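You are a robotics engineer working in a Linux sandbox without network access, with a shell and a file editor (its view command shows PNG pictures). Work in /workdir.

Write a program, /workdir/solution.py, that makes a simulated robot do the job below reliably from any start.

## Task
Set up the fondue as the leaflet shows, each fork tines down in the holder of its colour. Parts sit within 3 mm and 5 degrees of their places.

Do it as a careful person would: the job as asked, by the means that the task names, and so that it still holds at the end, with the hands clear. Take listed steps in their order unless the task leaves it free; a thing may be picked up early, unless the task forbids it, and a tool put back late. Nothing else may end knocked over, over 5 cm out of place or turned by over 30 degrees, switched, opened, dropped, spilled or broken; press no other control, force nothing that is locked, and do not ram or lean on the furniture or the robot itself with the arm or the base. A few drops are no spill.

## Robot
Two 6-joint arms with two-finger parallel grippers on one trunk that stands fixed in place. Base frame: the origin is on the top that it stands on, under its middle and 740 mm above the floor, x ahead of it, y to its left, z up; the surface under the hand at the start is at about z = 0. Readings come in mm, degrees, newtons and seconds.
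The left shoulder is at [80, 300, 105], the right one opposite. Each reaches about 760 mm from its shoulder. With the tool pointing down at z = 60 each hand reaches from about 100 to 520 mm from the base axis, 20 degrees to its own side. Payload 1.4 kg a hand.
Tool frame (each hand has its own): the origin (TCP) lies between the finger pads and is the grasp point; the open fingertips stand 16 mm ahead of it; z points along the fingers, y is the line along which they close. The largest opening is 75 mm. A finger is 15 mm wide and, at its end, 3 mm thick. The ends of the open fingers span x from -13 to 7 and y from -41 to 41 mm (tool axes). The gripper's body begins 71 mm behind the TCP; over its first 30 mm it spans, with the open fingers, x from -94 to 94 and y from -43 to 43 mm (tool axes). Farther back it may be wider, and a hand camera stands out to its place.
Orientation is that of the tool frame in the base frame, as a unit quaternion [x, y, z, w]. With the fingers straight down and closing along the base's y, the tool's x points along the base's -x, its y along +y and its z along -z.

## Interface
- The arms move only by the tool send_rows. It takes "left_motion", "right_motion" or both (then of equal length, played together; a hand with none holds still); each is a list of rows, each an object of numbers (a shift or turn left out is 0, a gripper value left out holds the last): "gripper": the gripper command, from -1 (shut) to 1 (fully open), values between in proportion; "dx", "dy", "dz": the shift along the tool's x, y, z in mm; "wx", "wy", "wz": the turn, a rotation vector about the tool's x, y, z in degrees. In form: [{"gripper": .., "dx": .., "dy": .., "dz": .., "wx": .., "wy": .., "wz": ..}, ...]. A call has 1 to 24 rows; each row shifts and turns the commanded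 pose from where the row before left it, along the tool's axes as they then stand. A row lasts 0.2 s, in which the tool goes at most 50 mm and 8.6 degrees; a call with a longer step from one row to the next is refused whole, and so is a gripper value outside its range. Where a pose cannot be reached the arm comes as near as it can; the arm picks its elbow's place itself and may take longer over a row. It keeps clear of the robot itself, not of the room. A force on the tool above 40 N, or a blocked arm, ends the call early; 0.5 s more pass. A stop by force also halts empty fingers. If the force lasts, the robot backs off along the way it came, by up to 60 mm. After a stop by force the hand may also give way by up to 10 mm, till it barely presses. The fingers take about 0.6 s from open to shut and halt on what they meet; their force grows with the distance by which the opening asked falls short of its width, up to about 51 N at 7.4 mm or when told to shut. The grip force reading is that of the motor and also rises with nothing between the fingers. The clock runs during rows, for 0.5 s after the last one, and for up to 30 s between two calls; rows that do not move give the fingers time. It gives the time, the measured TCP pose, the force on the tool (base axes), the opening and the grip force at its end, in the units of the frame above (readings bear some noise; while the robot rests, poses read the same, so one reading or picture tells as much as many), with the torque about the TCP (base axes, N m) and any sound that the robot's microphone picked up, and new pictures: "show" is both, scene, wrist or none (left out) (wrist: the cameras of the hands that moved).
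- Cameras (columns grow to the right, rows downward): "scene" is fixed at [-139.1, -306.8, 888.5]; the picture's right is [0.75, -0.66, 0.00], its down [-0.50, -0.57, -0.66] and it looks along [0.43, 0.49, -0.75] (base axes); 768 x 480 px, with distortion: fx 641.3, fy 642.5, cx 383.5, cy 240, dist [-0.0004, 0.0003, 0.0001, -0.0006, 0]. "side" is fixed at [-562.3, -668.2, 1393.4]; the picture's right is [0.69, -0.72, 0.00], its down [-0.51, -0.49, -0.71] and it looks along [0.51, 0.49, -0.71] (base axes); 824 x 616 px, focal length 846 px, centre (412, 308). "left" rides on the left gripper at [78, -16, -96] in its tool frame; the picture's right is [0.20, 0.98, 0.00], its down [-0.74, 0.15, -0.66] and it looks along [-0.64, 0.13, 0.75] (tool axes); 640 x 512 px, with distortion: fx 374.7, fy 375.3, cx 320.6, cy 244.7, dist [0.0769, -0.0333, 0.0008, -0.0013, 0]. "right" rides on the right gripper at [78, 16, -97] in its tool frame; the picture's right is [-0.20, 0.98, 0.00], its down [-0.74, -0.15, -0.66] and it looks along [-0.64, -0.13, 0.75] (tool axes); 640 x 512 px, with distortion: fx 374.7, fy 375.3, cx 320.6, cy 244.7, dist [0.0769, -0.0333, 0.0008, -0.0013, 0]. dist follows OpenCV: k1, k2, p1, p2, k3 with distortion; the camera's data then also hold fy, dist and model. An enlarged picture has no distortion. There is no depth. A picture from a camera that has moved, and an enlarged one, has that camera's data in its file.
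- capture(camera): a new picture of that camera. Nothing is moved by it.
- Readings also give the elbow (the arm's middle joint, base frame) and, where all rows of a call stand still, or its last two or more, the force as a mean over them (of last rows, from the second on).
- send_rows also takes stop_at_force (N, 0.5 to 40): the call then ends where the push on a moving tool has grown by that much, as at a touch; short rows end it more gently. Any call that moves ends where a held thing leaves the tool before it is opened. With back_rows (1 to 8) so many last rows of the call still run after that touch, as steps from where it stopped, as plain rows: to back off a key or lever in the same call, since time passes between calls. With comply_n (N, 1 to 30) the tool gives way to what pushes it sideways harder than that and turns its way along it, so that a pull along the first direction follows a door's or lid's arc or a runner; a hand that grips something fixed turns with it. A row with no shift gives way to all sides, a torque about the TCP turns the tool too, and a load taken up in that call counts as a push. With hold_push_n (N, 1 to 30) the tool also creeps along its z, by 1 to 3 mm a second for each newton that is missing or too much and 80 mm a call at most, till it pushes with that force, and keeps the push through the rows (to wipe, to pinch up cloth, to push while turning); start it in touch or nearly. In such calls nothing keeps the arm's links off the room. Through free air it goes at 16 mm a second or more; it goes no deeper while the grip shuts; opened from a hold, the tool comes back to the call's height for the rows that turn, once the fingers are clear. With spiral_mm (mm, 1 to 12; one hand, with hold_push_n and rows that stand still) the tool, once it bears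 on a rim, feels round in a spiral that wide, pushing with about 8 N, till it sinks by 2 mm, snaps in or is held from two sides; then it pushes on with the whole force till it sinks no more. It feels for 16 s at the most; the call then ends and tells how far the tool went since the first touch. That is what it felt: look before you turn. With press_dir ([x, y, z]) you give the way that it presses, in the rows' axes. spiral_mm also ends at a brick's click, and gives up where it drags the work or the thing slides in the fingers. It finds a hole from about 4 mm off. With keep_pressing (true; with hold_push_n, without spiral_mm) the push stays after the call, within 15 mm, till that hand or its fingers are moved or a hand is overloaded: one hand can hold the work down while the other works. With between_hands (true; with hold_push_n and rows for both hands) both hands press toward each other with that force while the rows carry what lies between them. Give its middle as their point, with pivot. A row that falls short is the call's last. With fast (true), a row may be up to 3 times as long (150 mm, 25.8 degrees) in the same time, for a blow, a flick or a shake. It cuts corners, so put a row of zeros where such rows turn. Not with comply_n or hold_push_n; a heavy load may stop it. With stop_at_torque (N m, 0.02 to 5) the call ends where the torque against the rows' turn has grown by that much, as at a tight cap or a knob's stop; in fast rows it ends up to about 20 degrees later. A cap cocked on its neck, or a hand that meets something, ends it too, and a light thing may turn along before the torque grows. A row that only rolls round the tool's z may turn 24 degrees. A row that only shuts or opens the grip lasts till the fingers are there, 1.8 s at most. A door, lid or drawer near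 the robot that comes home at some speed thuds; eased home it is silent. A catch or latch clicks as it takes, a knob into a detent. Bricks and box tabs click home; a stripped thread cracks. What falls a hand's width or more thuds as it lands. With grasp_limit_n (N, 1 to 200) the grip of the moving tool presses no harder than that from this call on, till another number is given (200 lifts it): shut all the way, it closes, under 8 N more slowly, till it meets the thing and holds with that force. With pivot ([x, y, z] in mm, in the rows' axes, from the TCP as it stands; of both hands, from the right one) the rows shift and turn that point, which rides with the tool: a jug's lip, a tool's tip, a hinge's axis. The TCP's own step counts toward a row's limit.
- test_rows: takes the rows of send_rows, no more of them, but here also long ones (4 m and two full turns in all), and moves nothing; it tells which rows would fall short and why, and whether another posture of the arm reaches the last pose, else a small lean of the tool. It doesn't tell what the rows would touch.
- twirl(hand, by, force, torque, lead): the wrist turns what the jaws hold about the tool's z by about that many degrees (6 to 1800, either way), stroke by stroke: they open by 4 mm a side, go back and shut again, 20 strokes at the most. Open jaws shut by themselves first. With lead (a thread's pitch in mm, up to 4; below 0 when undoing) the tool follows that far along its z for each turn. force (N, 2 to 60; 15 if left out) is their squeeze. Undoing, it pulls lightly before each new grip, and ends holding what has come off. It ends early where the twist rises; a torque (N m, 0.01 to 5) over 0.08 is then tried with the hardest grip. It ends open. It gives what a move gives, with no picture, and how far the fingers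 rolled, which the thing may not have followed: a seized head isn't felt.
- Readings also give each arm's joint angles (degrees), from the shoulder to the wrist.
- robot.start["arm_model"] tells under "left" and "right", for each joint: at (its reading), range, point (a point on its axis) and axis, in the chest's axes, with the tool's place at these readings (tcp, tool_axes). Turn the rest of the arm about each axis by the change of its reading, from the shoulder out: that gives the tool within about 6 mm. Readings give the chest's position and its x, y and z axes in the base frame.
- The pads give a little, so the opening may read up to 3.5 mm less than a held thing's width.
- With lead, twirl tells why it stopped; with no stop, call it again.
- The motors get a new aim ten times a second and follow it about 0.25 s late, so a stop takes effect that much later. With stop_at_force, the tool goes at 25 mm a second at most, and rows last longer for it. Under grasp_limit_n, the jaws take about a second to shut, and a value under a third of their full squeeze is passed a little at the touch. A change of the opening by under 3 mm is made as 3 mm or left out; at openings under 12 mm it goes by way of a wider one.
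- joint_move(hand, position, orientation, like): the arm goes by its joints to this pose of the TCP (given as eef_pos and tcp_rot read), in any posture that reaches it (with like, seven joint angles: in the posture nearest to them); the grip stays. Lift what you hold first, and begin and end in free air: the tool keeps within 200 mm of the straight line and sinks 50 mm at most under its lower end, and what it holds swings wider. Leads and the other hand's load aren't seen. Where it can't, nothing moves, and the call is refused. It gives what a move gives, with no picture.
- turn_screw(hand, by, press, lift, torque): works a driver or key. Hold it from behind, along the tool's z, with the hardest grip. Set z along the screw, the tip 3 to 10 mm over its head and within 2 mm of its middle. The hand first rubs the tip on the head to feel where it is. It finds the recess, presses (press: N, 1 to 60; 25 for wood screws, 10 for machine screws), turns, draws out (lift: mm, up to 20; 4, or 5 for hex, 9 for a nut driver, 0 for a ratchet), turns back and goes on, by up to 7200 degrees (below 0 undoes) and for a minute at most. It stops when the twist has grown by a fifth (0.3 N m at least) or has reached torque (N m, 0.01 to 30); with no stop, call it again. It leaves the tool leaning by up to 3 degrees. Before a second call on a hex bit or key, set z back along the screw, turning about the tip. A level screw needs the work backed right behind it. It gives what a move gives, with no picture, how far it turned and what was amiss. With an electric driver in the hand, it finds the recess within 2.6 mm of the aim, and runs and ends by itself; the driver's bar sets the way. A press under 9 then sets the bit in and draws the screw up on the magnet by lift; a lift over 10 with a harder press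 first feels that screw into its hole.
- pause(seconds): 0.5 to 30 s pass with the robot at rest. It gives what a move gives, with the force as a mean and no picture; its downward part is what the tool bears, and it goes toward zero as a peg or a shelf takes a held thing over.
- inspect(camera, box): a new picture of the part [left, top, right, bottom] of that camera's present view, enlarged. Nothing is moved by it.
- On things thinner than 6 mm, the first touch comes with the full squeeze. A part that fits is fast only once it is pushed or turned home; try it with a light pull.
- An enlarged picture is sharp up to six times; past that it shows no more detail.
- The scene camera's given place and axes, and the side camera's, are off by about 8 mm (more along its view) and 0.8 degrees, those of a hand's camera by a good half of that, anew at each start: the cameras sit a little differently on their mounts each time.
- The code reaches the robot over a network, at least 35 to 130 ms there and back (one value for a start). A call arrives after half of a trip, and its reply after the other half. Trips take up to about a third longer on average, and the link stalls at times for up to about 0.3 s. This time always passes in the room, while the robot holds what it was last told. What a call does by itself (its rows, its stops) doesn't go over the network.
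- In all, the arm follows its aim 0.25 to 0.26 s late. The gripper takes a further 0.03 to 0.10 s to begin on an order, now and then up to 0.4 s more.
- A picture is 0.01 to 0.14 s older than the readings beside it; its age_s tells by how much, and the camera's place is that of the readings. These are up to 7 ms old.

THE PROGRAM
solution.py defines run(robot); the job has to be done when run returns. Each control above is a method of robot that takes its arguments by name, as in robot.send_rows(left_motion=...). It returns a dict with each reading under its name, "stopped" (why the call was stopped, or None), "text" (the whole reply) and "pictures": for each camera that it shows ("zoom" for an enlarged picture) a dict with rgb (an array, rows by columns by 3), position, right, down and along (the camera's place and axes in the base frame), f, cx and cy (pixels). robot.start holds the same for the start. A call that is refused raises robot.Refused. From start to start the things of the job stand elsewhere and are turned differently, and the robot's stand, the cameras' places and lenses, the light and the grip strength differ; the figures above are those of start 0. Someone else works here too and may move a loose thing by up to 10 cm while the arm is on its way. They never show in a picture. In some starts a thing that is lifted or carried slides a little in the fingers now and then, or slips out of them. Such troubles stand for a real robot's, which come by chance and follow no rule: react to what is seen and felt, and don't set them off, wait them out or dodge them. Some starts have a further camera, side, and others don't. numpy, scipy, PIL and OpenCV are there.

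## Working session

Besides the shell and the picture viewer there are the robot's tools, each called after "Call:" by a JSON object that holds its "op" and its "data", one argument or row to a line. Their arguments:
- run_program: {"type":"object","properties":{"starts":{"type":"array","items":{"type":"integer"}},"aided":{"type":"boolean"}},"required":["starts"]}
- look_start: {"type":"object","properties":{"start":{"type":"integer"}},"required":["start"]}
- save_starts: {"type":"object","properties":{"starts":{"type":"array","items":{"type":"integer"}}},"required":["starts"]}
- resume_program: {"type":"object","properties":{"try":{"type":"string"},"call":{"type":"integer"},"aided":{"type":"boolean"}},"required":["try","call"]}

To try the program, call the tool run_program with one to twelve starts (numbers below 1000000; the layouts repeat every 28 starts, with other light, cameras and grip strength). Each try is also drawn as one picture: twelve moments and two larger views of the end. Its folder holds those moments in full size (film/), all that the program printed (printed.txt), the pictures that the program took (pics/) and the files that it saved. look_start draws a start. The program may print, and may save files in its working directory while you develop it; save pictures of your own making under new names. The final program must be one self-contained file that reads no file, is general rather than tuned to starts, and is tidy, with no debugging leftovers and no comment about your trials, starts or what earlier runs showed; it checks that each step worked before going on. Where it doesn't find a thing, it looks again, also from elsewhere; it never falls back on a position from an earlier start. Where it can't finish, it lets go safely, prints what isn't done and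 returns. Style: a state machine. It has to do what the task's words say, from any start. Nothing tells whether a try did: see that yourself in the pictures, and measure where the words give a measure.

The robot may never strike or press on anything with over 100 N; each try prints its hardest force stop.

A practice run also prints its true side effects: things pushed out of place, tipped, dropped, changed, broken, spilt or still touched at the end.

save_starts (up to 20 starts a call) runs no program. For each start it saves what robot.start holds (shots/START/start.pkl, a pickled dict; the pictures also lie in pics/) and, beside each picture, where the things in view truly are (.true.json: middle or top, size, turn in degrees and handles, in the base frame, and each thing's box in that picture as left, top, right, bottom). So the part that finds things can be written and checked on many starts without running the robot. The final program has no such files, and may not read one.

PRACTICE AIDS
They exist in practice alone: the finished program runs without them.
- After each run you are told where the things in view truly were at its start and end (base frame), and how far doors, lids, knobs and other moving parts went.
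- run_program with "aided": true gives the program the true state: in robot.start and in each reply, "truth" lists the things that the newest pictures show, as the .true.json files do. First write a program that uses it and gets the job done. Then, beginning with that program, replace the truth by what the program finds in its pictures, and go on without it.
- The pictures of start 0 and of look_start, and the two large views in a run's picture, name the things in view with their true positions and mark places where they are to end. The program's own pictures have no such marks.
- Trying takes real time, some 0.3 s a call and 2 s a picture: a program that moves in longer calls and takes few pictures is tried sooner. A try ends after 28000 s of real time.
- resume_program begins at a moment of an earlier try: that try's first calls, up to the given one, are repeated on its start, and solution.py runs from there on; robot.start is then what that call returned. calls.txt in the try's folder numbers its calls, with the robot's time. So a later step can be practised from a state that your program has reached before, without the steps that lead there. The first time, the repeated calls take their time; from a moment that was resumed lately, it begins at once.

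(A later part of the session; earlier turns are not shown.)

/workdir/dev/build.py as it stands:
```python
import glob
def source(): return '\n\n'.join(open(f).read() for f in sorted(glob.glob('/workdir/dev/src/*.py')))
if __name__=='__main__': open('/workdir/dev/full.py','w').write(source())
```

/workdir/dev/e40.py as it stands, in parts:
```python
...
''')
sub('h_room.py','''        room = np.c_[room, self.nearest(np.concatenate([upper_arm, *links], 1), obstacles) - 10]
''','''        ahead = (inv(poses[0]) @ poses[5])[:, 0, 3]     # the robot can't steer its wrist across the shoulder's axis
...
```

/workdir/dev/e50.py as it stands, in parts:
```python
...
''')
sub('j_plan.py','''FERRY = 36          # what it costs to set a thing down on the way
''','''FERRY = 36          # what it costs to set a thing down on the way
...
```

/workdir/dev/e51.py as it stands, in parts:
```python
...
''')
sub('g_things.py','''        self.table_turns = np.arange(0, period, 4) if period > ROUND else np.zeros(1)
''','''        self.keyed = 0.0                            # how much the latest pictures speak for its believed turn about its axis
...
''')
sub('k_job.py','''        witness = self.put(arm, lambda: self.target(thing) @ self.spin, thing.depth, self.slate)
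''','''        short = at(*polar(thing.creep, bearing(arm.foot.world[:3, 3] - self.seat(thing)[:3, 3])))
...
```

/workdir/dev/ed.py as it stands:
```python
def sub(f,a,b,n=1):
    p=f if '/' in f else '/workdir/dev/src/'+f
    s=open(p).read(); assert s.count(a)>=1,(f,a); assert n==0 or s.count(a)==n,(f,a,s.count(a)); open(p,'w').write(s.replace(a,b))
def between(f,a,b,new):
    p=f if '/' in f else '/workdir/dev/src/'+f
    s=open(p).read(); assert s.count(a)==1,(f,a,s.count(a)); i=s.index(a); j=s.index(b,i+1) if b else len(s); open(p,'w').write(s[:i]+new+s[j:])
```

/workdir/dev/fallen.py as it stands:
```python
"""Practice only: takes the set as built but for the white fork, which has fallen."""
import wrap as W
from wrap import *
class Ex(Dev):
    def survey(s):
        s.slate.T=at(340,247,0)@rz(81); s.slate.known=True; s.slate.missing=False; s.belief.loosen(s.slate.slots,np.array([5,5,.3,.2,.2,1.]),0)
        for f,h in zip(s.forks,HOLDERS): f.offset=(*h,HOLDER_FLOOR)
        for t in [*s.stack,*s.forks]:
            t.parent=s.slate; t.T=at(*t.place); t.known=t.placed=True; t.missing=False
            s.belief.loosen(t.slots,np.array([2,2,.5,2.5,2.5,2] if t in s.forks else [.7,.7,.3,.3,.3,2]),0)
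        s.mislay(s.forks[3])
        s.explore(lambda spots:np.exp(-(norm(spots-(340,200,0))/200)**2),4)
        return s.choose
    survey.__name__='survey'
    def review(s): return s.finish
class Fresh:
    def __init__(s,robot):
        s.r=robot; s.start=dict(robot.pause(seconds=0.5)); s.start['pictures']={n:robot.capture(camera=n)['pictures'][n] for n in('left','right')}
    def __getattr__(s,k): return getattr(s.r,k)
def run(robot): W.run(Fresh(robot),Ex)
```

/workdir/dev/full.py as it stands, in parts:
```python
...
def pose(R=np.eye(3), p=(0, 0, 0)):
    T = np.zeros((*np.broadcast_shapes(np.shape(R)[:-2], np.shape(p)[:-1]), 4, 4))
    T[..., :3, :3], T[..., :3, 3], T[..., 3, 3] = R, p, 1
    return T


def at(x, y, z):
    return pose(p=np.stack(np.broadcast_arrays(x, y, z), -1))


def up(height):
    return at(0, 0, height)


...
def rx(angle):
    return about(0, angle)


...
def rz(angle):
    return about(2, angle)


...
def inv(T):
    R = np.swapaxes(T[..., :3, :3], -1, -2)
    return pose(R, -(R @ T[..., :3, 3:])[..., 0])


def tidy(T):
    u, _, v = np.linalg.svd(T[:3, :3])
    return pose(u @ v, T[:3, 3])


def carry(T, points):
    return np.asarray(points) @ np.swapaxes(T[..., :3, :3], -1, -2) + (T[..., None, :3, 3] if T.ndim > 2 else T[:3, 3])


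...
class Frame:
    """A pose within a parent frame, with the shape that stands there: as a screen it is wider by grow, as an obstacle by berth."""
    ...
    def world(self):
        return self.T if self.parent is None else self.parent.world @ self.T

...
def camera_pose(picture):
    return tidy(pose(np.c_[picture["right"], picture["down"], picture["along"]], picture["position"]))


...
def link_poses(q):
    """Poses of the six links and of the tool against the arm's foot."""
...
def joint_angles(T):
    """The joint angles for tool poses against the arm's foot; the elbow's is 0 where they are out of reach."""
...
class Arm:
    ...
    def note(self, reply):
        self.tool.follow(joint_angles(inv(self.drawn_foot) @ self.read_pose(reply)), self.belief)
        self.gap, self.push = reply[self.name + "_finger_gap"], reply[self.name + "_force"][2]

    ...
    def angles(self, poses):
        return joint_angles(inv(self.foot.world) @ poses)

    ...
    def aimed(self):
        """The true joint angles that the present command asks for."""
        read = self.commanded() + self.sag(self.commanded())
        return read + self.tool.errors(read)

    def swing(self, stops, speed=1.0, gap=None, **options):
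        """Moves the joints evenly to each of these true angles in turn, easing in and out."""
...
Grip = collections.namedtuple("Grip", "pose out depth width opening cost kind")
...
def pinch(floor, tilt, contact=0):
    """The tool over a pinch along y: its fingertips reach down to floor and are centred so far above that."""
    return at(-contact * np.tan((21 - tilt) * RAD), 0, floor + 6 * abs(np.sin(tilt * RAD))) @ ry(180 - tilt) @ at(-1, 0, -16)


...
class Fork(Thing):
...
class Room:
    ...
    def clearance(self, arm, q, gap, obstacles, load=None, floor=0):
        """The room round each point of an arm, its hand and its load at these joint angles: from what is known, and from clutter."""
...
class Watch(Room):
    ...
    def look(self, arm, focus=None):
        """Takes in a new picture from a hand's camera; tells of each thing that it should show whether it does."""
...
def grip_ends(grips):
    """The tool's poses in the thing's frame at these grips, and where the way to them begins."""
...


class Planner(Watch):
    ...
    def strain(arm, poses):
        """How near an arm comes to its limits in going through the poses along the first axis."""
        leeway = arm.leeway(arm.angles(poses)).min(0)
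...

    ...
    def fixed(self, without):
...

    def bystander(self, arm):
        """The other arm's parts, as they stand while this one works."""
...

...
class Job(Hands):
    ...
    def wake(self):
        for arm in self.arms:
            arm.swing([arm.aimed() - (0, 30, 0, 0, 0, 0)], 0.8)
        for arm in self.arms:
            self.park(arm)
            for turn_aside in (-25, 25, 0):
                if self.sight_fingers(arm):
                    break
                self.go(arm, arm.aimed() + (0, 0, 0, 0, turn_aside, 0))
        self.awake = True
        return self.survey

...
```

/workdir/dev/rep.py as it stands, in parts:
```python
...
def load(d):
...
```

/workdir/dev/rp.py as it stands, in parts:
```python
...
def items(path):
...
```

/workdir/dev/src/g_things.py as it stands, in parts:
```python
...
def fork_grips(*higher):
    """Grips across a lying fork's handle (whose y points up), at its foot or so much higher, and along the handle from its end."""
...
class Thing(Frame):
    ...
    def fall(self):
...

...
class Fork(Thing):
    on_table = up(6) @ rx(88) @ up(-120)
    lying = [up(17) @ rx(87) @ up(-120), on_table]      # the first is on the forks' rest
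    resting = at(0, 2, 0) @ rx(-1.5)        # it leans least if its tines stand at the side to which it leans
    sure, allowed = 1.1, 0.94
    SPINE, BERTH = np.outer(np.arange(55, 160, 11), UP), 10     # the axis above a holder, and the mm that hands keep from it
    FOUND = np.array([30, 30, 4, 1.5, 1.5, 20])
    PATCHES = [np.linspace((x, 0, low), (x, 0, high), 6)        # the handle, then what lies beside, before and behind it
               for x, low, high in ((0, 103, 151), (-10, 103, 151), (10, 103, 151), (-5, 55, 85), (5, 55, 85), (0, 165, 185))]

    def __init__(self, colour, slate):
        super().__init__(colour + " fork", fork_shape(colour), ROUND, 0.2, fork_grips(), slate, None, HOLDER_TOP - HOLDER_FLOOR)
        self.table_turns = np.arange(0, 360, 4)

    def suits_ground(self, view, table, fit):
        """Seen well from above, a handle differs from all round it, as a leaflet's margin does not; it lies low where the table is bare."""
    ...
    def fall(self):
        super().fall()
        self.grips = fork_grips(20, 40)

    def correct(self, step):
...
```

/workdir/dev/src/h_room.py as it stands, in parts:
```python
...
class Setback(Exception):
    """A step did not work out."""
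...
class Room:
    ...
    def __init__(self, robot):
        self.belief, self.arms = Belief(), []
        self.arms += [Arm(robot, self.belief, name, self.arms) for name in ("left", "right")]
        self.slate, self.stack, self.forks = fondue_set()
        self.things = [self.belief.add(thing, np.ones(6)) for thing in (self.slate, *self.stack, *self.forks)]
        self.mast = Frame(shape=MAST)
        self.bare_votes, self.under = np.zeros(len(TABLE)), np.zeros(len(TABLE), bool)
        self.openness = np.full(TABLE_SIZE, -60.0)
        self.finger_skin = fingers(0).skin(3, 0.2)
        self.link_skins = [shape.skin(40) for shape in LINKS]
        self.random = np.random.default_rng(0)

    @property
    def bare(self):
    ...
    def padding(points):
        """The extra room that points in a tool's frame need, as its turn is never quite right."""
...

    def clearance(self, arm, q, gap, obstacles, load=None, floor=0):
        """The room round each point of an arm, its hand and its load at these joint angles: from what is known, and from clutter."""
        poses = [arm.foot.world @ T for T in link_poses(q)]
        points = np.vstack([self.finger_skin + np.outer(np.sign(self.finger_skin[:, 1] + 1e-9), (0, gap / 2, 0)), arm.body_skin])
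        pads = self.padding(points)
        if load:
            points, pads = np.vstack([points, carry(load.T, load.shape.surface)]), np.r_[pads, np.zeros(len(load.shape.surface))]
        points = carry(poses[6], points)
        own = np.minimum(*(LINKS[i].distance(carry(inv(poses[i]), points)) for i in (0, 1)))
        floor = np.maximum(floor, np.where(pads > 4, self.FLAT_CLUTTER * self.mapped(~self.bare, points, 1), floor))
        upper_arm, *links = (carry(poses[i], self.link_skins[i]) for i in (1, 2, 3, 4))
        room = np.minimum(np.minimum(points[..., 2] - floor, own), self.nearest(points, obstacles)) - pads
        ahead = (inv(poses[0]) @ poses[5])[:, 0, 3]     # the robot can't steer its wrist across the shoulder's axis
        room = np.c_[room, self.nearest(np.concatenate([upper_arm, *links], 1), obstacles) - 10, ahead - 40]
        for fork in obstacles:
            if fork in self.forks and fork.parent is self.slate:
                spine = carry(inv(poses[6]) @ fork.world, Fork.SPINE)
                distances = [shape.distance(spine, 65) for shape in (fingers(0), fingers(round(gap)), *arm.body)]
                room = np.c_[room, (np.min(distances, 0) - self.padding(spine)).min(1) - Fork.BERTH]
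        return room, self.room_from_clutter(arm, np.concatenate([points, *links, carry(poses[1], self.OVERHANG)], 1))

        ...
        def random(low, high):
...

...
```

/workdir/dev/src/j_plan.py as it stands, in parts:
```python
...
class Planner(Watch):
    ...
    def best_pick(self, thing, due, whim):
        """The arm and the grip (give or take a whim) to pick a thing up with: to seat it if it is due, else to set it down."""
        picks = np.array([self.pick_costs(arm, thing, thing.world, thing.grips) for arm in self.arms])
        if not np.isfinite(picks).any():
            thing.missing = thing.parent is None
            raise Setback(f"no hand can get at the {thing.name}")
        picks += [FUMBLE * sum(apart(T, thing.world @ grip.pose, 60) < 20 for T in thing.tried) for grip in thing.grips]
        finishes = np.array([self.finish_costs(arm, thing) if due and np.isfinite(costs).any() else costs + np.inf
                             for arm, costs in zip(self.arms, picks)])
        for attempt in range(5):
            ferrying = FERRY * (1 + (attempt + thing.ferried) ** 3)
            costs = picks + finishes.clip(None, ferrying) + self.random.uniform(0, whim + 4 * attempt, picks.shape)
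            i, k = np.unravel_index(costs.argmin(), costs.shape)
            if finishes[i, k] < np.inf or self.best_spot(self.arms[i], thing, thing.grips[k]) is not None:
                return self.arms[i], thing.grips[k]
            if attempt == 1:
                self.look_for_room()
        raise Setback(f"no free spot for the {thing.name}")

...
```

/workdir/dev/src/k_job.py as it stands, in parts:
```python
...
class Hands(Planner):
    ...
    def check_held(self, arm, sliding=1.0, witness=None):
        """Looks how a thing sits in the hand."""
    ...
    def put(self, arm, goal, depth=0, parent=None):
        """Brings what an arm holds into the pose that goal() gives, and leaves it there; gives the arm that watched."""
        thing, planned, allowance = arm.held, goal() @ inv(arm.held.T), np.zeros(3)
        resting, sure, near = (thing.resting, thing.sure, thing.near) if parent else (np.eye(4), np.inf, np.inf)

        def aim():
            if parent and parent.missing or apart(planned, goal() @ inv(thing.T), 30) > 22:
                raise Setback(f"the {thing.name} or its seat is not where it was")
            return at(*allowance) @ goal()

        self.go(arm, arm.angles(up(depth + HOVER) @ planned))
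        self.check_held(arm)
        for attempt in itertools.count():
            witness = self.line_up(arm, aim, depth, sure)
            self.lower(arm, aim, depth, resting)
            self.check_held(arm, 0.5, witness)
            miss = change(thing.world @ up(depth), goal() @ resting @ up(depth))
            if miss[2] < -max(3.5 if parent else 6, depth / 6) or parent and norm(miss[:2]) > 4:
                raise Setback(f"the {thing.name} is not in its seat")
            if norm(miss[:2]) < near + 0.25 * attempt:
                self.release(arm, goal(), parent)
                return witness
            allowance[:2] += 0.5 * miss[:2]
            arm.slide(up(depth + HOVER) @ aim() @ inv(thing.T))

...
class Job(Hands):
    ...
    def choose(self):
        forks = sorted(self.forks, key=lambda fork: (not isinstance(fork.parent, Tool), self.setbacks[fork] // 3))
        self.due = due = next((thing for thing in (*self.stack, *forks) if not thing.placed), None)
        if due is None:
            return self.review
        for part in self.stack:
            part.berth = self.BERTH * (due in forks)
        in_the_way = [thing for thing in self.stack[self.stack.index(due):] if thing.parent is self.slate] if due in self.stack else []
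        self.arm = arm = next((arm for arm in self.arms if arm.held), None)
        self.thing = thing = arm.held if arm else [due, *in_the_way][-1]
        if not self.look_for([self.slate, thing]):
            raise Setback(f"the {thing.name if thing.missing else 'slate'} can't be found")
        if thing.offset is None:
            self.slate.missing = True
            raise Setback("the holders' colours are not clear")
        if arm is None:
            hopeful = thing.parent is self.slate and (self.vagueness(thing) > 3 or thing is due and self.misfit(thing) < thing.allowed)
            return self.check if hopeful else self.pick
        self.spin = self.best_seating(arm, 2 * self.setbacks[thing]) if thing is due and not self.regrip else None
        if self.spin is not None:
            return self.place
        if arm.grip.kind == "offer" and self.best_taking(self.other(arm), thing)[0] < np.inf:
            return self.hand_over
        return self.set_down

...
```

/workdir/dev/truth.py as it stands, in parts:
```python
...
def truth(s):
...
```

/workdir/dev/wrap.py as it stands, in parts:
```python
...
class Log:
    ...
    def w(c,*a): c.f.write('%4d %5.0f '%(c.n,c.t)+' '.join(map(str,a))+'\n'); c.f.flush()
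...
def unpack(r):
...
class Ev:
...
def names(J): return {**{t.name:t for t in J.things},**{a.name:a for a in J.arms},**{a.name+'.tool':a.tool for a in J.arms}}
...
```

```bash
cd /workdir/dev; python - <<'E'
from ed import *
sub('k_job.py','''            arm.swing([arm.aimed() - (0, 30, 0, 0, 0, 0)], 0.8)
''','''            lifted = arm.aimed()
            lifted[1] = min(lifted[1], -5)
            arm.swing([lifted], 0.8)
''')
sub('./fallen.py','''    def survey(s):''','''    def wake(s):
        for a in s.arms[::-1]:
            Log.w('q',a.aimed()); a.swing([a.parked.astype(float)],0.5)
        return super().wake()
    wake.__name__='wake'
    def survey(s):''')
E
python - <<'E'
import sys,json; sys.path.insert(0,'/workdir/dev')
import os; os.chdir('/workdir/dev')
import build; open('full.py','w').write(build.source())
from rep import *
for f,side in(('881_left',1),('885_right',-1)):
    C=camera_pose(json.load(open('../runs/031_start438/pics/%s.json'%f)))
    cam=pose(np.c_[[.2*side,.98,0],[-.74,.15*side,-.66],[-.64,.13*side,.75]],(78,-16*side,-96)); T=tidy(C@inv(tidy(cam)))
    q=joint_angles(inv(at(60,300*side,104.8))@T); print(q,[(at(60,300*side,104.8)@link_poses(q+s*(np.array([10*side,-25,85,75,0,0])-q))[6])[:3,3].round() for s in(0,.25,.5,.75,1)])
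E
```

```text
[-19.15 -30.36 122.74  79.96 -35.29  74.68] [array([242., 375., 197.]), array([245., 370., 215.]), array([255., 361., 238.]), array([270., 349., 272.]), array([286., 340., 317.])]
[ 39.52  28.92  65.96  62.61 -49.77  94.26] [array([313., 111., 239.]), array([358.,   3., 269.]), array([ 371., -115.,  288.]), array([ 348., -235.,  303.]), array([ 286., -340.,  317.])]
```

Call:
{"op": "resume_program", "data": {
  "try": "031_start438",
  "call": 828,
  "aided": true
}}

```text
start 438: the program ran to its end; ended at 1288 s after 105 calls; force stops 0; side effects: none; picture: runs/034_start438/film.png
truly, at the start (base frame, mm): fondue slate middle [340.0, 247.0, 34.0], turned 81.0 degrees; blue fondue fork middle [351.0, -13.0, 15.0], turned 7.0 degrees; yellow fondue fork middle [280.0, -22.0, 15.0], turned 7.0 degrees; green fondue fork middle [387.0, -9.0, 15.0], turned 7.0 degrees; white fondue fork middle [315.0, -18.0, 15.0], turned 7.0 degrees; fondue burner middle [237.0, 508.0, 16.0], turned -56.0 degrees; flame ring middle [355.0, 420.0, 6.0], turned -38.0 degrees; pot stand middle [537.0, 427.0, 36.0], turned -70.0 degrees; fondue pot middle [591.0, -64.0, 28.0], turned -90.0 degrees; splash guard middle [522.0, -188.0, 12.0], turned -90.0 degrees; fondue lid middle [312.0, -192.0, 15.0], turned -43.0 degrees; new cone middle [288.0, -286.0, 17.0], turned -90.0 degrees; crank nut middle [236.0, -406.0, 125.0], turned -90.0 degrees; bridge bar middle [236.0, -406.0, 93.0], turned -90.0 degrees; leaflet middle [444.0, -496.0, 133.0], turned -109.0 degrees; coffee mill middle [236.0, -406.0, 63.0], turned -90.0 degrees
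truly, at the end (base frame, mm): fondue slate middle [340.0, 247.0, 34.0], turned 81.0 degrees; blue fondue fork middle [412.0, 322.0, 93.0], turned -35.0 degrees; yellow fondue fork middle [370.0, 329.0, 92.0], turned 13.0 degrees; green fondue fork middle [332.0, 327.0, 92.0], turned 152.0 degrees; white fondue fork middle [295.0, 324.0, 26.0], turned -61.0 degrees; pot stand middle [337.0, 222.0, 50.0], turned -38.0 degrees; fondue pot middle [338.0, 222.0, 106.0], turned -97.0 degrees; splash guard middle [338.0, 222.0, 139.0], turned 127.0 degrees; fondue lid middle [338.0, 222.0, 161.0], turned -6.0 degrees; crank nut middle [236.0, -406.0, 125.0], turned -90.0 degrees; mill crank middle [196.0, -406.0, 121.0], turned -180.0 degrees; bridge bar middle [236.0, -406.0, 93.0], turned -90.0 degrees; coffee mill middle [236.0, -406.0, 63.0], turned -90.0 degrees; new cone middle [288.0, -286.0, 17.0], turned -90.0 degrees; leaflet middle [444.0, -496.0, 133.0], turned -109.0 degrees; yellow tray middle [198.0, -576.0, 11.0], turned -90.0 degrees
Setback in pick: no hand can get at the white fork
Setback in pick: no hand can get at the white fork
Setback in pick: no hand can get at the white fork
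Setback in pick: no hand can get at the white fork
Setback in pick: no hand can get at the white fork
Setback in pick: no hand can get at the white fork
Setback in pick: no hand can get at the white fork
Setback in pick: no hand can get at the white fork
Setback in pick: no hand can get at the white fork
Setback in pick: no hand can get at the white fork
Not done: white fork
```

```bash
cd /workdir/runs/034_start438; grep -v " app " log.txt | cut -c1-220 | sed -n 8,42p; ls snap | tr '\n' ' '
```

```text
  41  1183   look l gap 9.3 slate 172/0.81; !yello 40/0.35; white 51/0.88 found; serr [ 6.  -2.9 -0. ]
  41  1183 PICK white fork
  41  1183   outlook l 1.14
  41  1183   outlook r 1.21
  45  1195   look l gap 9.3 z2.2 d385 e22 slate 435/0.86; white 113/0.92 [-2.3  4.4 24.5 12.2 -8.2  2.4]; err [ 7.8 -1.5 -1.5] tilt 101.9/101; serr [ 5.7 -2.6 -0. ]; vg 2.06
  45  1195   outlook l 0.98
  45  1195   outlook r 1.90
  49  1208   look l gap 9.3 z2.2 d245 e88 slate 245/0.87; white 145/0.86 [-1.3  0.3 -0.5 -2.2  0.5  0.1]; err [ 7.1 -2.6 -0.1] tilt 100.6/101; serr [ 6.  -3.2 -0. ]; vg 0.80
  49  1208 SETBACK pick Setback no hand can get at the white fork
  49  1208 RECOVER white fork
  56  1224   look l gap 9.3 slate 189/0.88; white 58/0.91 found; err [ 7.  -2.7  0. ] tilt 100.6/101; serr [ 6.1 -3.4 -0. ]; vg 0.80
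  56  1224 PICK white fork
  56  1224 SETBACK pick Setback no hand can get at the white fork
  56  1224 RECOVER white fork
  61  1230   look l gap 9.3 slate 212/0.88; !yello 36/0.31; !green 23/0.61; white 53/0.89 found; err [ 7.1 -2.9  0. ] tilt 100.7/101; serr [ 6.2 -3.5 -0. ]; vg 0.76
  61  1230 PICK white fork
  61  1230 SETBACK pick Setback no hand can get at the white fork
  61  1230 RECOVER white fork
  66  1235   look l gap 9.3 slate 140/0.84; !yello 45/0.20; white 54/0.89 found; err [ 7.1 -3.1 -0. ] tilt 100.6/101; serr [ 6.2 -3.6 -0. ]; vg 0.75
  66  1235 PICK white fork
  66  1235 SETBACK pick Setback no hand can get at the white fork
  66  1235 RECOVER white fork
  71  1240   look l gap 9.3 slate 142/0.83; !yello 49/0.41; white 57/0.89 found; err [ 7.1 -3.2 -0.1] tilt 100.7/101; serr [ 6.3 -3.8 -0. ]; vg 0.74
  71  1240 PICK white fork
  71  1240 SETBACK pick Setback no hand can get at the white fork
  71  1240 RECOVER white fork
  76  1245   look l gap 9.3 slate 130/0.83; !yello 26/0.04; white 49/0.88 found; err [ 7.  -3.3 -0.2] tilt 100.7/101; serr [ 6.3 -3.8 -0. ]; vg 0.72
  76  1245 PICK white fork
  76  1245 SETBACK pick Setback no hand can get at the white fork
  76  1245 RECOVER white fork
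  81  1250   look l gap 9.3 slate 169/0.89; !yello 30/0.20; white 54/0.91 found; err [ 7.  -3.4 -0.1] tilt 100.8/101; serr [ 6.2 -3.9 -0. ]; vg 0.70
  81  1250 PICK white fork
  81  1250 SETBACK pick Setback no hand can get at the white fork
  81  1250 RECOVER white fork
  86  1255   look l gap 9.3 slate 147/0.84; !white 9/1.00 MISSING; err [ 6.9 -3.3 -0.1] tilt 100.8/101; serr [ 6.1 -3.8 -0. ]; vg 0.70
0041_pick.pkl 0056_pick.pkl 0061_pick.pkl 0066_pick.pkl 0071_pick.pkl 0076_pick.pkl 0081_pick.pkl 0090_pick.pkl 0095_pick.pkl 0100_give_up.pkl 0100_pick.pkl 
```

```bash
cd /workdir/dev; cat > g438.py <<'E'
import wrap,fallen
from wrap import *
J=load('../runs/034_start438/snap/0056_pick.pkl')
f=J.forks[3]; print(f.world[:3,3],carry(f.world,(0,0,104)),carry(f.world,(0,0,157)))
def test(grips,keys):
    for arm in J.arms:
        P=f.world@grip_ends(grips); st=J.strain(arm,P); ok=np.flatnonzero(np.isfinite(st)); print(arm.name,'reachable',len(ok),'of',len(grips))
        if not len(ok): continue
        obs=[*J.fixed(f),*J.bystander(arm),Frame(f.world,shape=f.shape)]
        rooms=np.min([J.clearance(arm,arm.angles(p[ok]),28,obs,floor=-1.5)[0].min(1) for p in P],0)
        for i in np.argsort(-rooms)[:6]:
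            k=ok[i]; lim={getattr(o,'name','x'):round(min(J.clearance(arm,arm.angles(p[k:k+1]),28,[o],floor=-100)[0].min() for p in P)) for o in obs}
            print('  ',keys[k],'%.1f'%rooms[i],'strain %.1f'%st[k],{a:b for a,b in lim.items() if b<6})
test(f.grips,[(g.kind,round(g.pose[2,3])) for g in f.grips])
keys=list(itertools.product((0,20,40),(90,-90),(-45,-30,-15,0,15,30,45,60),(-50,-40,-30,-20,-10,0,10,20,30,40,50)))
test([Grip(up(104 + rise) @ rz(spin) @ rx(-90) @ rz(flip) @ pinch(-4.5, tilt), np.array([0, 1, 0]), 11, 12, 28,0,'a') for rise,flip,tilt,spin in keys],keys)
E
python g438.py
```

```text
[371.3 355.3  40.5] [279.5 310.2  21.3] [232.8 287.2  11.6]
left reachable 85 of 216
   ('across', 143) -1.1 strain 1.3 {'slate': 2, 'burner': 2, 'flame ring': 2, 'stand': 2, 'pot': 2, 'splash guard': 1, 'lid': 2, 'blue fork': 2, 'yellow fork': 2, 'green fork': -1, 'x': 2}
   ('across', 111) -2.3 strain 2.7 {'slate': -2, 'burner': -2, 'flame ring': -2, 'stand': -2, 'pot': -2, 'splash guard': -2, 'lid': -2, 'blue fork': -2, 'yellow fork': -2, 'green fork': -2, 'x': -2}
   ('across', 131) -2.4 strain 2.4 {'slate': 0, 'burner': 0, 'flame ring': 0, 'stand': 0, 'pot': -2, 'splash guard': -1, 'lid': 0, 'blue fork': 0, 'yellow fork': 0, 'green fork': 0, 'x': 0}
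   ('across', 127) -3.3 strain 1.7 {'slate': -3, 'burner': -3, 'flame ring': -3, 'stand': -3, 'pot': -3, 'splash guard': -3, 'lid': -3, 'blue fork': -3, 'yellow fork': -3, 'green fork': -3, 'x': -3}
   ('across', 147) -4.4 strain 2.0 {'slate': -4, 'burner': -4, 'flame ring': -4, 'stand': -4, 'pot': -4, 'splash guard': -4, 'lid': -4, 'blue fork': -4, 'yellow fork': -4, 'green fork': -4, 'x': -4}
   ('across', 147) -6.3 strain 1.6 {'slate': 0, 'burner': 0, 'flame ring': 0, 'stand': 0, 'pot': -4, 'splash guard': -6, 'lid': 0, 'blue fork': 0, 'yellow fork': 0, 'green fork': 0, 'x': 0}
right reachable 9 of 216
   ('across', 131) -13.5 strain 1.5 {'slate': 3, 'stand': -10, 'pot': -13, 'splash guard': -13, 'lid': -13}
   ('across', 151) -14.3 strain 1.2 {'stand': -8, 'pot': -11, 'splash guard': -11, 'lid': 0}
   ('across', 111) -15.1 strain 2.5 {'slate': 3, 'stand': -11, 'pot': -14, 'splash guard': -12, 'lid': -15}
   ('across', 151) -20.8 strain 3.7 {'slate': 4, 'burner': 4, 'flame ring': 4, 'stand': 1, 'pot': -8, 'splash guard': -6, 'lid': 4, 'blue fork': 4, 'yellow fork': 4, 'green fork': 4, 'x': 4}
   ('take', 139) -80.4 strain 8.1 {'slate': -80, 'burner': -80, 'flame ring': -80, 'stand': -80, 'pot': -80, 'splash guard': -80, 'lid': -80, 'blue fork': -80, 'yellow fork': -80, 'green fork': -80, 'x': -80}
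   ('take', 139) -81.3 strain 10.8 {'slate': -81, 'burner': -81, 'flame ring': -81, 'stand': -81, 'pot': -81, 'splash guard': -81, 'lid': -81, 'blue fork': -81, 'yellow fork': -81, 'green fork': -81, 'x': -81}
left reachable 227 of 528
   (40, 90, 0, 10) -1.1 strain 1.3 {'slate': 2, 'burner': 2, 'flame ring': 2, 'stand': 2, 'pot': 2, 'splash guard': 1, 'lid': 2, 'blue fork': 2, 'yellow fork': 2, 'green fork': -1, 'x': 2}
   (0, 90, 30, 10) -2.3 strain 2.7 {'slate': -2, 'burner': -2, 'flame ring': -2, 'stand': -2, 'pot': -2, 'splash guard': -2, 'lid': -2, 'blue fork': -2, 'yellow fork': -2, 'green fork': -2, 'x': -2}
   (20, 90, 30, 0) -2.4 strain 2.4 {'slate': 0, 'burner': 0, 'flame ring': 0, 'stand': 0, 'pot': -2, 'splash guard': -1, 'lid': 0, 'blue fork': 0, 'yellow fork': 0, 'green fork': 0, 'x': 0}
   (20, 90, 15, 10) -3.3 strain 1.7 {'slate': -3, 'burner': -3, 'flame ring': -3, 'stand': -3, 'pot': -3, 'splash guard': -3, 'lid': -3, 'blue fork': -3, 'yellow fork': -3, 'green fork': -3, 'x': -3}
   (0, 90, 0, 50) -3.8 strain 1.1 {'slate': -4, 'burner': 0, 'flame ring': 0, 'stand': 0, 'pot': 0, 'splash guard': 0, 'lid': 0, 'blue fork': 0, 'yellow fork': 0, 'green fork': 0, 'x': 0}
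   (20, -90, -30, 0) -3.8 strain 8.8 {'slate': -4, 'burner': -4, 'flame ring': -4, 'stand': -4, 'pot': -4, 'splash guard': -4, 'lid': -4, 'blue fork': -4, 'yellow fork': -4, 'green fork': -4, 'x': -4}
right reachable 63 of 528
   (20, 90, 30, -20) -13.5 strain 1.5 {'slate': 3, 'stand': -10, 'pot': -13, 'splash guard': -13, 'lid': -13}
   (20, 90, 30, -40) -13.9 strain 0.7 {'slate': 1, 'burner': -2, 'flame ring': -3, 'stand': -11, 'pot': -10, 'splash guard': -14, 'lid': -10, 'blue fork': 3, 'yellow fork': 3, 'green fork': 3, 'x': 3}
   (40, 90, 30, -40) -14.1 strain 0.7 {'slate': -1, 'burner': -1, 'flame ring': -4, 'stand': -11, 'pot': -14, 'splash guard': -14, 'lid': -1, 'blue fork': -1, 'yellow fork': -1, 'green fork': -1, 'x': -1}
   (40, 90, 30, -20) -14.3 strain 1.2 {'stand': -8, 'pot': -11, 'splash guard': -11, 'lid': 0}
   (0, 90, 30, -30) -14.4 strain 1.1 {'slate': 1, 'stand': -9, 'pot': -13, 'splash guard': -14, 'lid': -13, 'green fork': 4}
   (0, 90, 30, -20) -15.1 strain 2.5 {'slate': 3, 'stand': -11, 'pot': -14, 'splash guard': -12, 'lid': -15}
```

```bash
cd /workdir/dev; python - <<'E'
from ed import *
sub('h_room.py','''self.padding(spine)).min(1) - Fork.BERTH]''','''self.padding(spine)).min(1) - Fork.BERTH * self.caution]''')
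sub('h_room.py','''        self.random = np.random.default_rng(0)
''','''        self.random = np.random.default_rng(0)
        self.caution = 1.0                    # the share of their berths that hands keep from finished work
''')
sub('j_plan.py','''            thing.missing = thing.parent is None
            raise Setback(f"no hand''','''            thing.missing, self.caution = thing.parent is None, max(self.caution - 0.2, 0.4)
            raise Setback(f"no hand''')
sub('k_job.py','''part.berth = self.BERTH * (due in forks)''','''part.berth = self.BERTH * self.caution * (due in forks)''')
sub('k_job.py','''            self.check_held(arm)
        return self.choose

    def hand_over''','''            self.check_held(arm)
            self.caution = 1.0
        return self.choose

    def hand_over''')
E
python build.py
```

```text
(no output)
```

Call:
{"op": "resume_program", "data": {
  "try": "031_start438",
  "call": 828,
  "aided": true
}}

```text
start 438: the program ran to its end; ended at 1446 s after 177 calls; force stops 0; side effects: none; picture: runs/035_start438/film.png
truly, at the start (base frame, mm): fondue slate middle [340.0, 247.0, 34.0], turned 81.0 degrees; blue fondue fork middle [351.0, -13.0, 15.0], turned 7.0 degrees; yellow fondue fork middle [280.0, -22.0, 15.0], turned 7.0 degrees; green fondue fork middle [387.0, -9.0, 15.0], turned 7.0 degrees; white fondue fork middle [315.0, -18.0, 15.0], turned 7.0 degrees; fondue burner middle [237.0, 508.0, 16.0], turned -56.0 degrees; flame ring middle [355.0, 420.0, 6.0], turned -38.0 degrees; pot stand middle [537.0, 427.0, 36.0], turned -70.0 degrees; fondue pot middle [591.0, -64.0, 28.0], turned -90.0 degrees; splash guard middle [522.0, -188.0, 12.0], turned -90.0 degrees;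 fondue lid middle [312.0, -192.0, 15.0], turned -43.0 degrees; new cone middle [288.0, -286.0, 17.0], turned -90.0 degrees; crank nut middle [236.0, -406.0, 125.0], turned -90.0 degrees; bridge bar middle [236.0, -406.0, 93.0], turned -90.0 degrees; leaflet middle [444.0, -496.0, 133.0], turned -109.0 degrees; coffee mill middle [236.0, -406.0, 63.0], turned -90.0 degrees
truly, at the end (base frame, mm): fondue slate middle [340.0, 247.0, 34.0], turned 81.0 degrees; blue fondue fork middle [412.0, 322.0, 93.0], turned -35.0 degrees; yellow fondue fork middle [370.0, 329.0, 92.0], turned 13.0 degrees; green fondue fork middle [332.0, 327.0, 92.0], turned 152.0 degrees; white fondue fork middle [295.0, 323.0, 29.0], turned -60.0 degrees; fondue burner middle [336.0, 223.0, 30.0], turned -170.0 degrees; pot stand middle [337.0, 222.0, 50.0], turned -38.0 degrees; fondue pot middle [338.0, 222.0, 106.0], turned -97.0 degrees; splash guard middle [338.0, 222.0, 139.0], turned 127.0 degrees; fondue lid middle [338.0, 222.0, 161.0], turned -6.0 degrees; crank nut middle [236.0, -406.0, 125.0], turned -90.0 degrees; mill crank middle [196.0, -406.0, 121.0], turned -180.0 degrees; bridge bar middle [236.0, -406.0, 93.0], turned -90.0 degrees; coffee mill middle [236.0, -406.0, 63.0], turned -90.0 degrees; new cone middle [288.0, -286.0, 17.0], turned -90.0 degrees; leaflet middle [444.0, -496.0, 133.0], turned -109.0 degrees
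Setback in pick: no hand can get at the white fork
Setback in pick: the fingers missed the white fork
Setback in pick: the fingers missed the white fork
Setback in pick: no hand can get at the white fork
Setback in pick: no hand can get at the white fork
Setback in pick: no hand can get at the white fork
Setback in pick: no hand can get at the white fork
Setback in pick: no hand can get at the white fork
Setback in pick: no hand can get at the white fork
Setback in pick: no hand can get at the white fork
Not done: white fork
```

```bash
cd /workdir/runs/035_start438; cut -c1-200 log.txt | sed -n 16,62p | grep -v "RECOVER\|outlook"
```

```text
  65  1249   look l gap 9.3 z1.9 d325 e45 slate 349/0.92; !white 88/0.65 [ 0.5 -5.9  5.5  0.4 -0.7 -2.9]; err [  9.4   3.2 -11.2] tilt 87.0/101; serr [ 6.  -0.3  0. ]; vg 4.47
  68  1260   look r gap 9.9 z2.3 d410 e20 slate 378/0.79; !white 86/0.47 [-1.8  0.9  0.   0.5 -0.9 -0.4]; err [  9.6   3.9 -11.2] tilt 87.0/101; serr [6.3 0.6 0. ]; vg 4.47
  69  1268    moved leaflet [444.0, -496.0, 133.0] -> [682.0, 237.0, 133.0] tilt 0 yaw -108.0
  72  1271   look l gap 9.3 z1.4 d238 e75 slate 174/0.88; white 100/0.85 [ 0.9 -4.7  4.4  0.5 -1.5 -1.8]; err [ 9.2  1.3 -9.1] tilt 88.5/101; serr [ 6.2  0.4 -0. ]; vg 1.47
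  72  1271 SETBACK pick Setback no hand can get at the white fork
  75  1280    moved leaflet [682.0, 237.0, 133.0] -> [444.0, -496.0, 133.0] tilt 0 yaw -109.0
  76  1281    moved leaflet [682.0, 237.0, 133.0] -> [444.0, -496.0, 133.0] tilt 0 yaw -109.0
  79  1284   look l gap 9.3 slate 155/0.92; white 47/0.83 found; err [ 9.1  1.  -8.9] tilt 88.8/101; serr [ 6.4  0.1 -0. ]; vg 1.44
  79  1284 PICK white fork
  79  1284  grasp left white fork across tilt 17 at [241.6 297.2  31.1] q [  8.  -23.5 145.   43.2   5.3 -20.1]
  84  1301   look l gap 28.5 slate 280/0.79; white 79/0.85 [ 0.2  0.4  1.8  0.2 -0.2  0.1]; err [ 9.4  1.3 -7.6] tilt 89.1/101; serr [ 6.5  0.1 -0.1]; vg 1.21
  85  1303    app l z 37 err [ 1.   2.4 -0.3  0.8 -0.4 -0. ] trim [ 0.6  1.6 -0.2  0.4 -0.2 -0. ] F [ 3.5 -0.4  1.8]
  86  1304    app l z 37 err [-0.6  0.1  0.3  0.2 -0.2 -0.2] trim [ 0.2  1.6 -0.   0.5 -0.3 -0.1] F [-1.4  0.5  1.8]
  88  1305   look l gap 28.5 slate 281/0.78; white 84/0.81 [ 0.   0.1  0.7  0.1 -0.1  0. ]; err [ 9.4  1.4 -7.2] tilt 89.2/101; serr [ 6.5  0.2 -0.1]; vg 1.10
  89  1306    app l z 24 err [ 0.5  0.1 -0.5  0.2 -0.1 -0.1] trim [ 1.   1.6 -0.6  0.5 -0.2 -0. ] F [2.9 0.9 1.2]
  91  1307   look l gap 28.5 slate 283/0.80; !burne 40/0.57; !pot 23/0.48; white 90/0.90 [ 0.   0.1  0.5  0.1 -0.1 -0. ]; err [ 9.4  1.4 -7. ] tilt 89.4/101; serr [ 6.4  0.2 -0.1]; vg 0.93
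  92  1309    app l z 21 err [ 0.8  0.3  0.   0.2 -0.1 -0.1] trim [ 1.2  1.8 -0.2  0.5 -0.2 -0. ] F [1.  2.4 2.3]
  93  1310    moved white fondue fork [295.0, 324.0, 26.0] -> [294.0, 323.0, 29.0] tilt 108 yaw -56.0
  94  1312 SETBACK pick Setback the fingers missed the white fork
  97  1315 PICK white fork
 101  1326   look l gap 9.9 z1.5 d260 e50 slate 230/0.84; white 123/0.90 [-3.7 -0.5  2.4  0.5 -1.1  0.6]; err [ 7.3  1.  -9.3] tilt 90.6/107; serr [ 6.6  0.1 -0.1]; vg 2.33
 104  1335   look l gap 9.9 z2.1 d339 e42 slate 598/0.90; !white 101/0.73 [ 5.  -8.4 18.1  7.9 -6.8 -4.7] MISSING; err [ 7.2  1.  -9.2] tilt 90.5/107; serr [ 6.6  0.1 -0.1]; vg 2.33
 108  1346   look l gap 9.9 z2.1 d360 e60 slate 285/0.84; white 102/0.72 found; err [ 8.1  3.5 -7. ] tilt 93.8/107; serr [ 6.5  0.1 -0.1]; vg 2.26
 108  1346  grasp left white fork across tilt 21 at [241.  293.6  30. ] q [  4.5 -29.8 149.1  40.2   1.1 -26.8]
 112  1354   look l gap 27.9 slate 276/0.77; white 73/0.84 [ 0.6 -1.1  3.5  5.8  1.4 -0.6]; err [ 8.2  3.3 -5.8] tilt 95.3/107; serr [ 6.6  0.1 -0.1]; vg 1.48
 113  1356    app l z 34 err [ 0.   2.6 -0.2  0.5 -0.6 -0.4] trim [-0.   1.8 -0.2  0.3 -0.3 -0.2] F [3.2 1.  2.2]
 114  1357    app l z 34 err [-0.1  0.8  0.7  0.3 -0.2  0. ] trim [-0.1  2.3  0.3  0.4 -0.4 -0.2] F [ 2.  -1.5  2. ]
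 116  1358   look l gap 27.9 slate 277/0.79; !burne 45/0.60; !pot 29/0.55; white 72/0.76 [ 0.1 -0.2  0.8  2.5  0.9 -0.1]; err [ 8.2  3.4 -5.7] tilt 95.7/107; serr [ 6.6  0.1 -0.1]; vg 1.32
 117  1359    app l z 21 err [ 1.7  0.5  0.4  0.2 -0.1  0.2] trim [ 1.1  2.2  0.1  0.4 -0.3 -0.1] F [-1.4 -1.7  2.7]
 118  1360    app l z 21 err [-0.  -0.3  1.2  0.1 -0.2  0. ] trim [ 1.1  2.   0.9  0.4 -0.4 -0.1] F [-2.3 -2.6 -1.3]
 119  1361    app l z 21 err [-0.6 -1.   0.4 -0.1  0.2  0.2] trim [ 0.7  1.2  1.2  0.4 -0.3 -0. ] F [ 0.9  0.3 -1.3]
 120  1362    app l z 21 err [-0.7 -1.1  0.5 -0.1  0.1  0.2] trim [ 0.3  0.4  1.6  0.3 -0.3  0.1] F [-2.5  0.2 -3. ]
 122  1363   look l gap 27.9 slate 260/0.81; !burne 30/0.53; white 74/0.80 [ 0.1 -0.2  0.1  0.7  0.4 -0.1]; err [ 8.2  3.3 -5.6] tilt 95.7/107; serr [ 6.5  0.1 -0.1]; vg 1.06
```

```bash
cd /workdir/dev; cat rp.py; grep -n "white.*found" ../runs/035_start438/log.txt | head -2 | cut -c1-200; sed -n 12,16p ../runs/035_start438/log.txt | cut -c1-200; cat src/e_find.py | sed -n 40,85p
```

```text
"""rp.py START [from to]: replays the belief events of a recorded run with the present code; log goes to /tmp/rpSTART.txt"""
import sys,glob,pickle,os
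from wrap import *
import wrap as W
def items(path):
    f=open(path,'rb')
    while True:
        try: yield pickle.load(f)
        except EOFError: return
def replay(start,until=10**9,pictures=False,hook=None):
    d=start if '/' in start else sorted(glob.glob('/workdir/runs/*_start'+start))[-1]
    out='/tmp/rp'+d.split('start')[-1]; os.makedirs(out,exist_ok=True); os.chdir(out); Log.f=open('log.txt','w')
    recs=items(d+'/rec.pkl'); first=unpack(next(recs))
    class R:
        class Refused(Exception): pass
        start=first; truth={t['name']:t for t in first.get('truth') or []}; fresh=set(); last=first; cur=None
    class J(W.Dev):
        def calm(s): pass
    J.pictures=pictures; job=J(R); Ev.f=None; N=names(job); n=0
    for a in job.arms:
        a.calm=lambda:None; a.picture=lambda part=None:next(iter(unpack(R.cur)['pictures'].values()))
    events=list(items(d+'/events.pkl')); looks={e[1] for e in events if e[0]=='look'}
    marks={}
    for l in open(d+'/log.txt'):
        w=l.split()
        if len(w)>3 and w[2] in('PICK','PLACE','SET_DOWN','HAND_OVER'): marks[int(w[0])]=' '.join(w[3:])
    for name,k,who,args in events:
        if k>until: break
        while n<k:
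            if n in marks: job.thing=N[marks[n]]
            n+=1; R.cur=r=next(recs); Log.n=n; Log.t=r.get('time_s',Log.t)
            R.truth.update({t['name']:t for t in r.get('truth') or []}); R.fresh={t['name'] for t in r.get('truth') or []}
            if r.get('name')=='capture' and n not in looks:
                arm=N[r['call']['camera']]; view=View(arm.picture(),arm.camera,[]); tips=Frame(parent=arm.tool,shape=fingers(arm.gap))
                fit=Fit(view,tips,[],job.belief.doubt(tips,view),starts=60)
                if fit.share>=job.SOUGHT: job.belief.learn(fit)
        args=[N[x[1]] if isinstance(x,tuple) and len(x)==2 and x[0]=='@' else x for x in args]
        if name=='note': N[who].note(R.cur)
        elif name=='look':
            v=job.look(N[who],*args); hook and hook(job,N[who],args[0],v,R)
        elif name=='bear': N[who].bear(*args)
        else:
            if name=='hand_over':
                for a in job.arms: a.held=args[0] if args[1] is a.tool else None if a.held is args[0] else a.held
            getattr(job.belief,name)(*args)
    return job
if __name__=='__main__':
    replay(sys.argv[1],int(sys.argv[2]) if len(sys.argv)>2 else 10**9,True)
14:  62  1242   look r gap 9.9 slate 159/0.89; white 49/0.76 found; err [  9.5   3.  -11.2] tilt 87.0/101; serr [ 6.2 -0.4  0. ]; vg 4.47
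30:  79  1284   look l gap 9.3 slate 155/0.92; white 47/0.83 found; err [ 9.1  1.  -8.9] tilt 88.8/101; serr [ 6.4  0.1 -0. ]; vg 1.44
  55  1222   look l gap 9.3 slate 70/0.89; err [ 6.7  9.4 67. ] tilt 0.1/101; serr [ 5.3 -3.4  0. ]; vg 7.05
  59  1234   look r gap 9.9 err [ 6.7  9.4 67. ] tilt 0.1/101; vg 7.05
  62  1242   look r gap 9.9 slate 159/0.89; white 49/0.76 found; err [  9.5   3.  -11.2] tilt 87.0/101; serr [ 6.2 -0.4  0. ]; vg 4.47
  62  1242 PICK white fork
  62  1242   outlook l 1.66
    turns = rz(thing.table_turns) @ lying
    above = carry(inv(lying), 1000 * UP)
    edges, tangents, _ = thing.shape.edges(above, thing.shape.radius / 7)
    shown = ~thing.shape.hides(edges, above, -0.25) & (np.abs(tangents @ unit(above)) < 0.2)
    edges, tangents = carry(turns, edges[shown]), tangents[shown] @ turns[:, :3, :3].swapaxes(1, 2)
    margin = int(norm(edges[0, :, :2]).max() / CELL) + 6
    xs, ys = (np.arange(low - margin * CELL, high + (margin + 1) * CELL, CELL) for low, high in zip(spots.min(0), spots.max(0)[:2]))
    level = int(np.clip(np.log2(CELL * view.f[0] / np.median(norm(spots - eye))), 0, 2))

    @functools.cache
    def layer(z):
        """The picture laid flat at a height, and where it shows that height."""
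        points = np.stack(np.broadcast_arrays(xs[:, None], ys, z), -1)
        few = points[1::3, 1::3]
        seen = view.sees(few.reshape(-1, 3), others).reshape(few.shape[:2]).astype(np.float32)
        return view.sample(view.project(points)[0], level), cv2.resize(seen, (len(ys), len(xs)))

    colours = np.zeros((len(turns), len(xs) - 2 * margin, len(ys) - 2 * margin), np.float32)
    for colour, points in thing.shape.marks:
        points = carry(turns, points)
        values, seen = layer(round(points[0, :, 2].mean()))
        match = cv2.dilate(has_colour(values, table, colour).astype(np.float32), np.ones((3, 3))) * seen + 0.45 * (1 - seen)
        match /= points.shape[1] * len(thing.shape.marks)
        for total, cells in zip(colours, np.rint(points[..., :2] / CELL).astype(int) + margin):
            for i, j in cells:
                total += match[i:i + total.shape[0], j:j + total.shape[1]]
    kept = np.flatnonzero(colours > 0.55)
    kept = kept[np.argsort(-colours.flat[kept])[:50000]]
    k, i, j = np.unravel_index(kept, colours.shape)
    score = colours.flat[kept]

    heights = 4 * np.rint(edges[0, :, 2] / 4)
    cells = np.rint(edges[..., :2] / CELL).astype(int) + margin
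    for z in np.unique(heights) if len(kept) else ():
        values, seen = layer(z)
        slope = cv2.Sobel(values, -1, 0, 1) + 1j * cv2.Sobel(values, -1, 1, 0)
        grain = seen * (slope ** 2).sum(2) / ((np.abs(slope) ** 2).sum(2) + 60 ** 2)
        for n in np.flatnonzero(heights == z):
            across = (tangents[:, n, 1] + 1j * tangents[:, n, 0]) ** 2
            score += (grain[i + cells[k, n, 0], j + cells[k, n, 1]] * across[k]).real / len(heights)

    poses, found = at(xs[i + margin], ys[j + margin], 0) @ turns[k], []
    while len(score) and score.max() > 0.98 and len(found) < count:
        found.append(poses[score.argmax()])
        score[(norm(poses[:, :2, 3] - found[-1][:2, 3]) < 15) & (angle_between(poses[:, :3, 0], found[-1][:3, 0]) < 90)] = 0
    return found
```

```bash
cd /workdir/dev; python - <<'E'
from ed import *
sub('g_things.py','''        self.grips = fork_grips(20, 40)
''','''        self.grips, self.FOUND = fork_grips(20, 40), self.FALLEN
''')
sub('g_things.py','''    FOUND = np.array([30, 30, 4, 1.5, 1.5, 20])
''','''    FOUND, FALLEN = np.array([30, 30, 4, 1.5, 1.5, 20]), np.array([30, 30, 18, 10, 10, 20])
''')
E
cat > rp2.py <<'E'
import fallen
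from rp import *
for d,snap,end in(('034_start438',41,49),('035_start438',62,91)):
    d='/workdir/runs/'+d; os.chdir('/tmp'); Log.f=sys.stdout
    recs=list(items(d+'/rec.pkl')); events=list(items(d+'/events.pkl'))
    class R: truth={}; fresh=set(); cur=None; last=recs[0]
    J=load(d+'/snap/%04d_pick.pkl'%snap,R); J.pictures=False; Ev.f=None; N=names(J)
    for a in J.arms: a.calm=lambda:None; a.picture=lambda part=None:next(iter(unpack(R.cur)['pictures'].values()))
    J.thing.fall(); J.thing.T=at(0,900,0)
    for name,k,who,args in events:
        if k<snap or k>end or k==snap and name!='look': continue
        R.cur=recs[k]; Log.n=k; R.truth.update({t['name']:t for t in R.cur.get('truth') or []}); R.fresh={t['name'] for t in R.cur.get('truth') or []}
        args=[N[x[1]] if isinstance(x,tuple) and len(x)==2 and x[0]=='@' else x for x in args]
        if name=='note': N[who].note(R.cur)
        elif name=='look': J.look(N[who],*args)
E
python rp2.py | cut -c1-200
```

```text
  41     0   look l gap 9.3 slate 190/0.82; !yello 40/0.38; err [-295.   576.    52.5] tilt 0.0/101; serr [ 6.1 -2.9 -0. ]
  45     0   look l gap 9.3 z2.2 d845 e12 slate 453/0.83; err [-295.3  576.4   52.5] tilt 0.1/101; serr [ 5.7 -2.5 -0. ]
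  49     0   look l gap 9.3 z2.2 d723 e23 slate 263/0.83; err [-294.9  576.    52.5] tilt 0.1/101; serr [ 6.1 -2.9 -0. ]
  62     0   look r gap 9.9 slate 189/0.86; white 46/0.91 found; err [ 3.6 -1.2  1.1] tilt 89.8/101; serr [ 6.3 -0.3  0. ]; vg 14.64
  65     0   look l gap 9.3 z1.9 d302 e42 slate 351/0.90; white 88/0.90 [ 1.3 -1.6 11.7 18.8  1.  -1.5]; err [ 4.7 -0.6  2.7] tilt 97.4/101; serr [ 6.  -0.2  0. ]; vg 2.47
  68     0   look r gap 9.9 z2.3 d394 e16 slate 372/0.82; white 117/0.86 [ 0.   0.6  0.9 -4.4 -5.2  0.3]; err [ 6.  -0.2  0.2] tilt 99.8/101; serr [ 6.3  0.7 -0. ]; vg 1.28
  72     0   look l gap 9.3 z1.4 d212 e75 slate 173/0.89; white 108/0.89 [ 0.3  0.3 -0.   2.3  0.8 -0. ]; err [ 6.1  0.6 -0.2] tilt 100.2/101; serr [ 6.3  0.7 -0. ]; vg 0.51
  79     0   look l gap 9.3 slate 156/0.92; white 51/0.90 [-0.  -0.1  0.  -0.  -0.  -0. ]; err [ 6.2  0.3 -0.2] tilt 100.2/101; serr [ 6.5  0.4 -0. ]; vg 0.44
  84     0   look l gap 28.5 slate 277/0.77; white 92/0.91 [-0.1  0.   0.1  0.6  0.2 -0. ]; err [ 6.2  0.3 -0.3] tilt 100.3/101; serr [ 6.5  0.4 -0. ]; vg 0.41
  88     0   look l gap 28.5 slate 283/0.78; !pot 34/0.59; white 99/0.93 [-0.2  0.1  0.1  0.4  0.1  0. ]; err [ 6.1  0.4 -0.3] tilt 100.3/101; serr [ 6.5  0.4 -0. ]; vg 0.40
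  91     0   look l gap 28.5 slate 284/0.80; !burne 40/0.57; !pot 24/0.42; white 101/0.92 [-0.1  0.   0.1  0.2  0.1  0. ]; err [ 6.   0.4 -0.3] tilt 100.4/101; serr [ 6.5  0.4 -0. ]; vg 0.39
```

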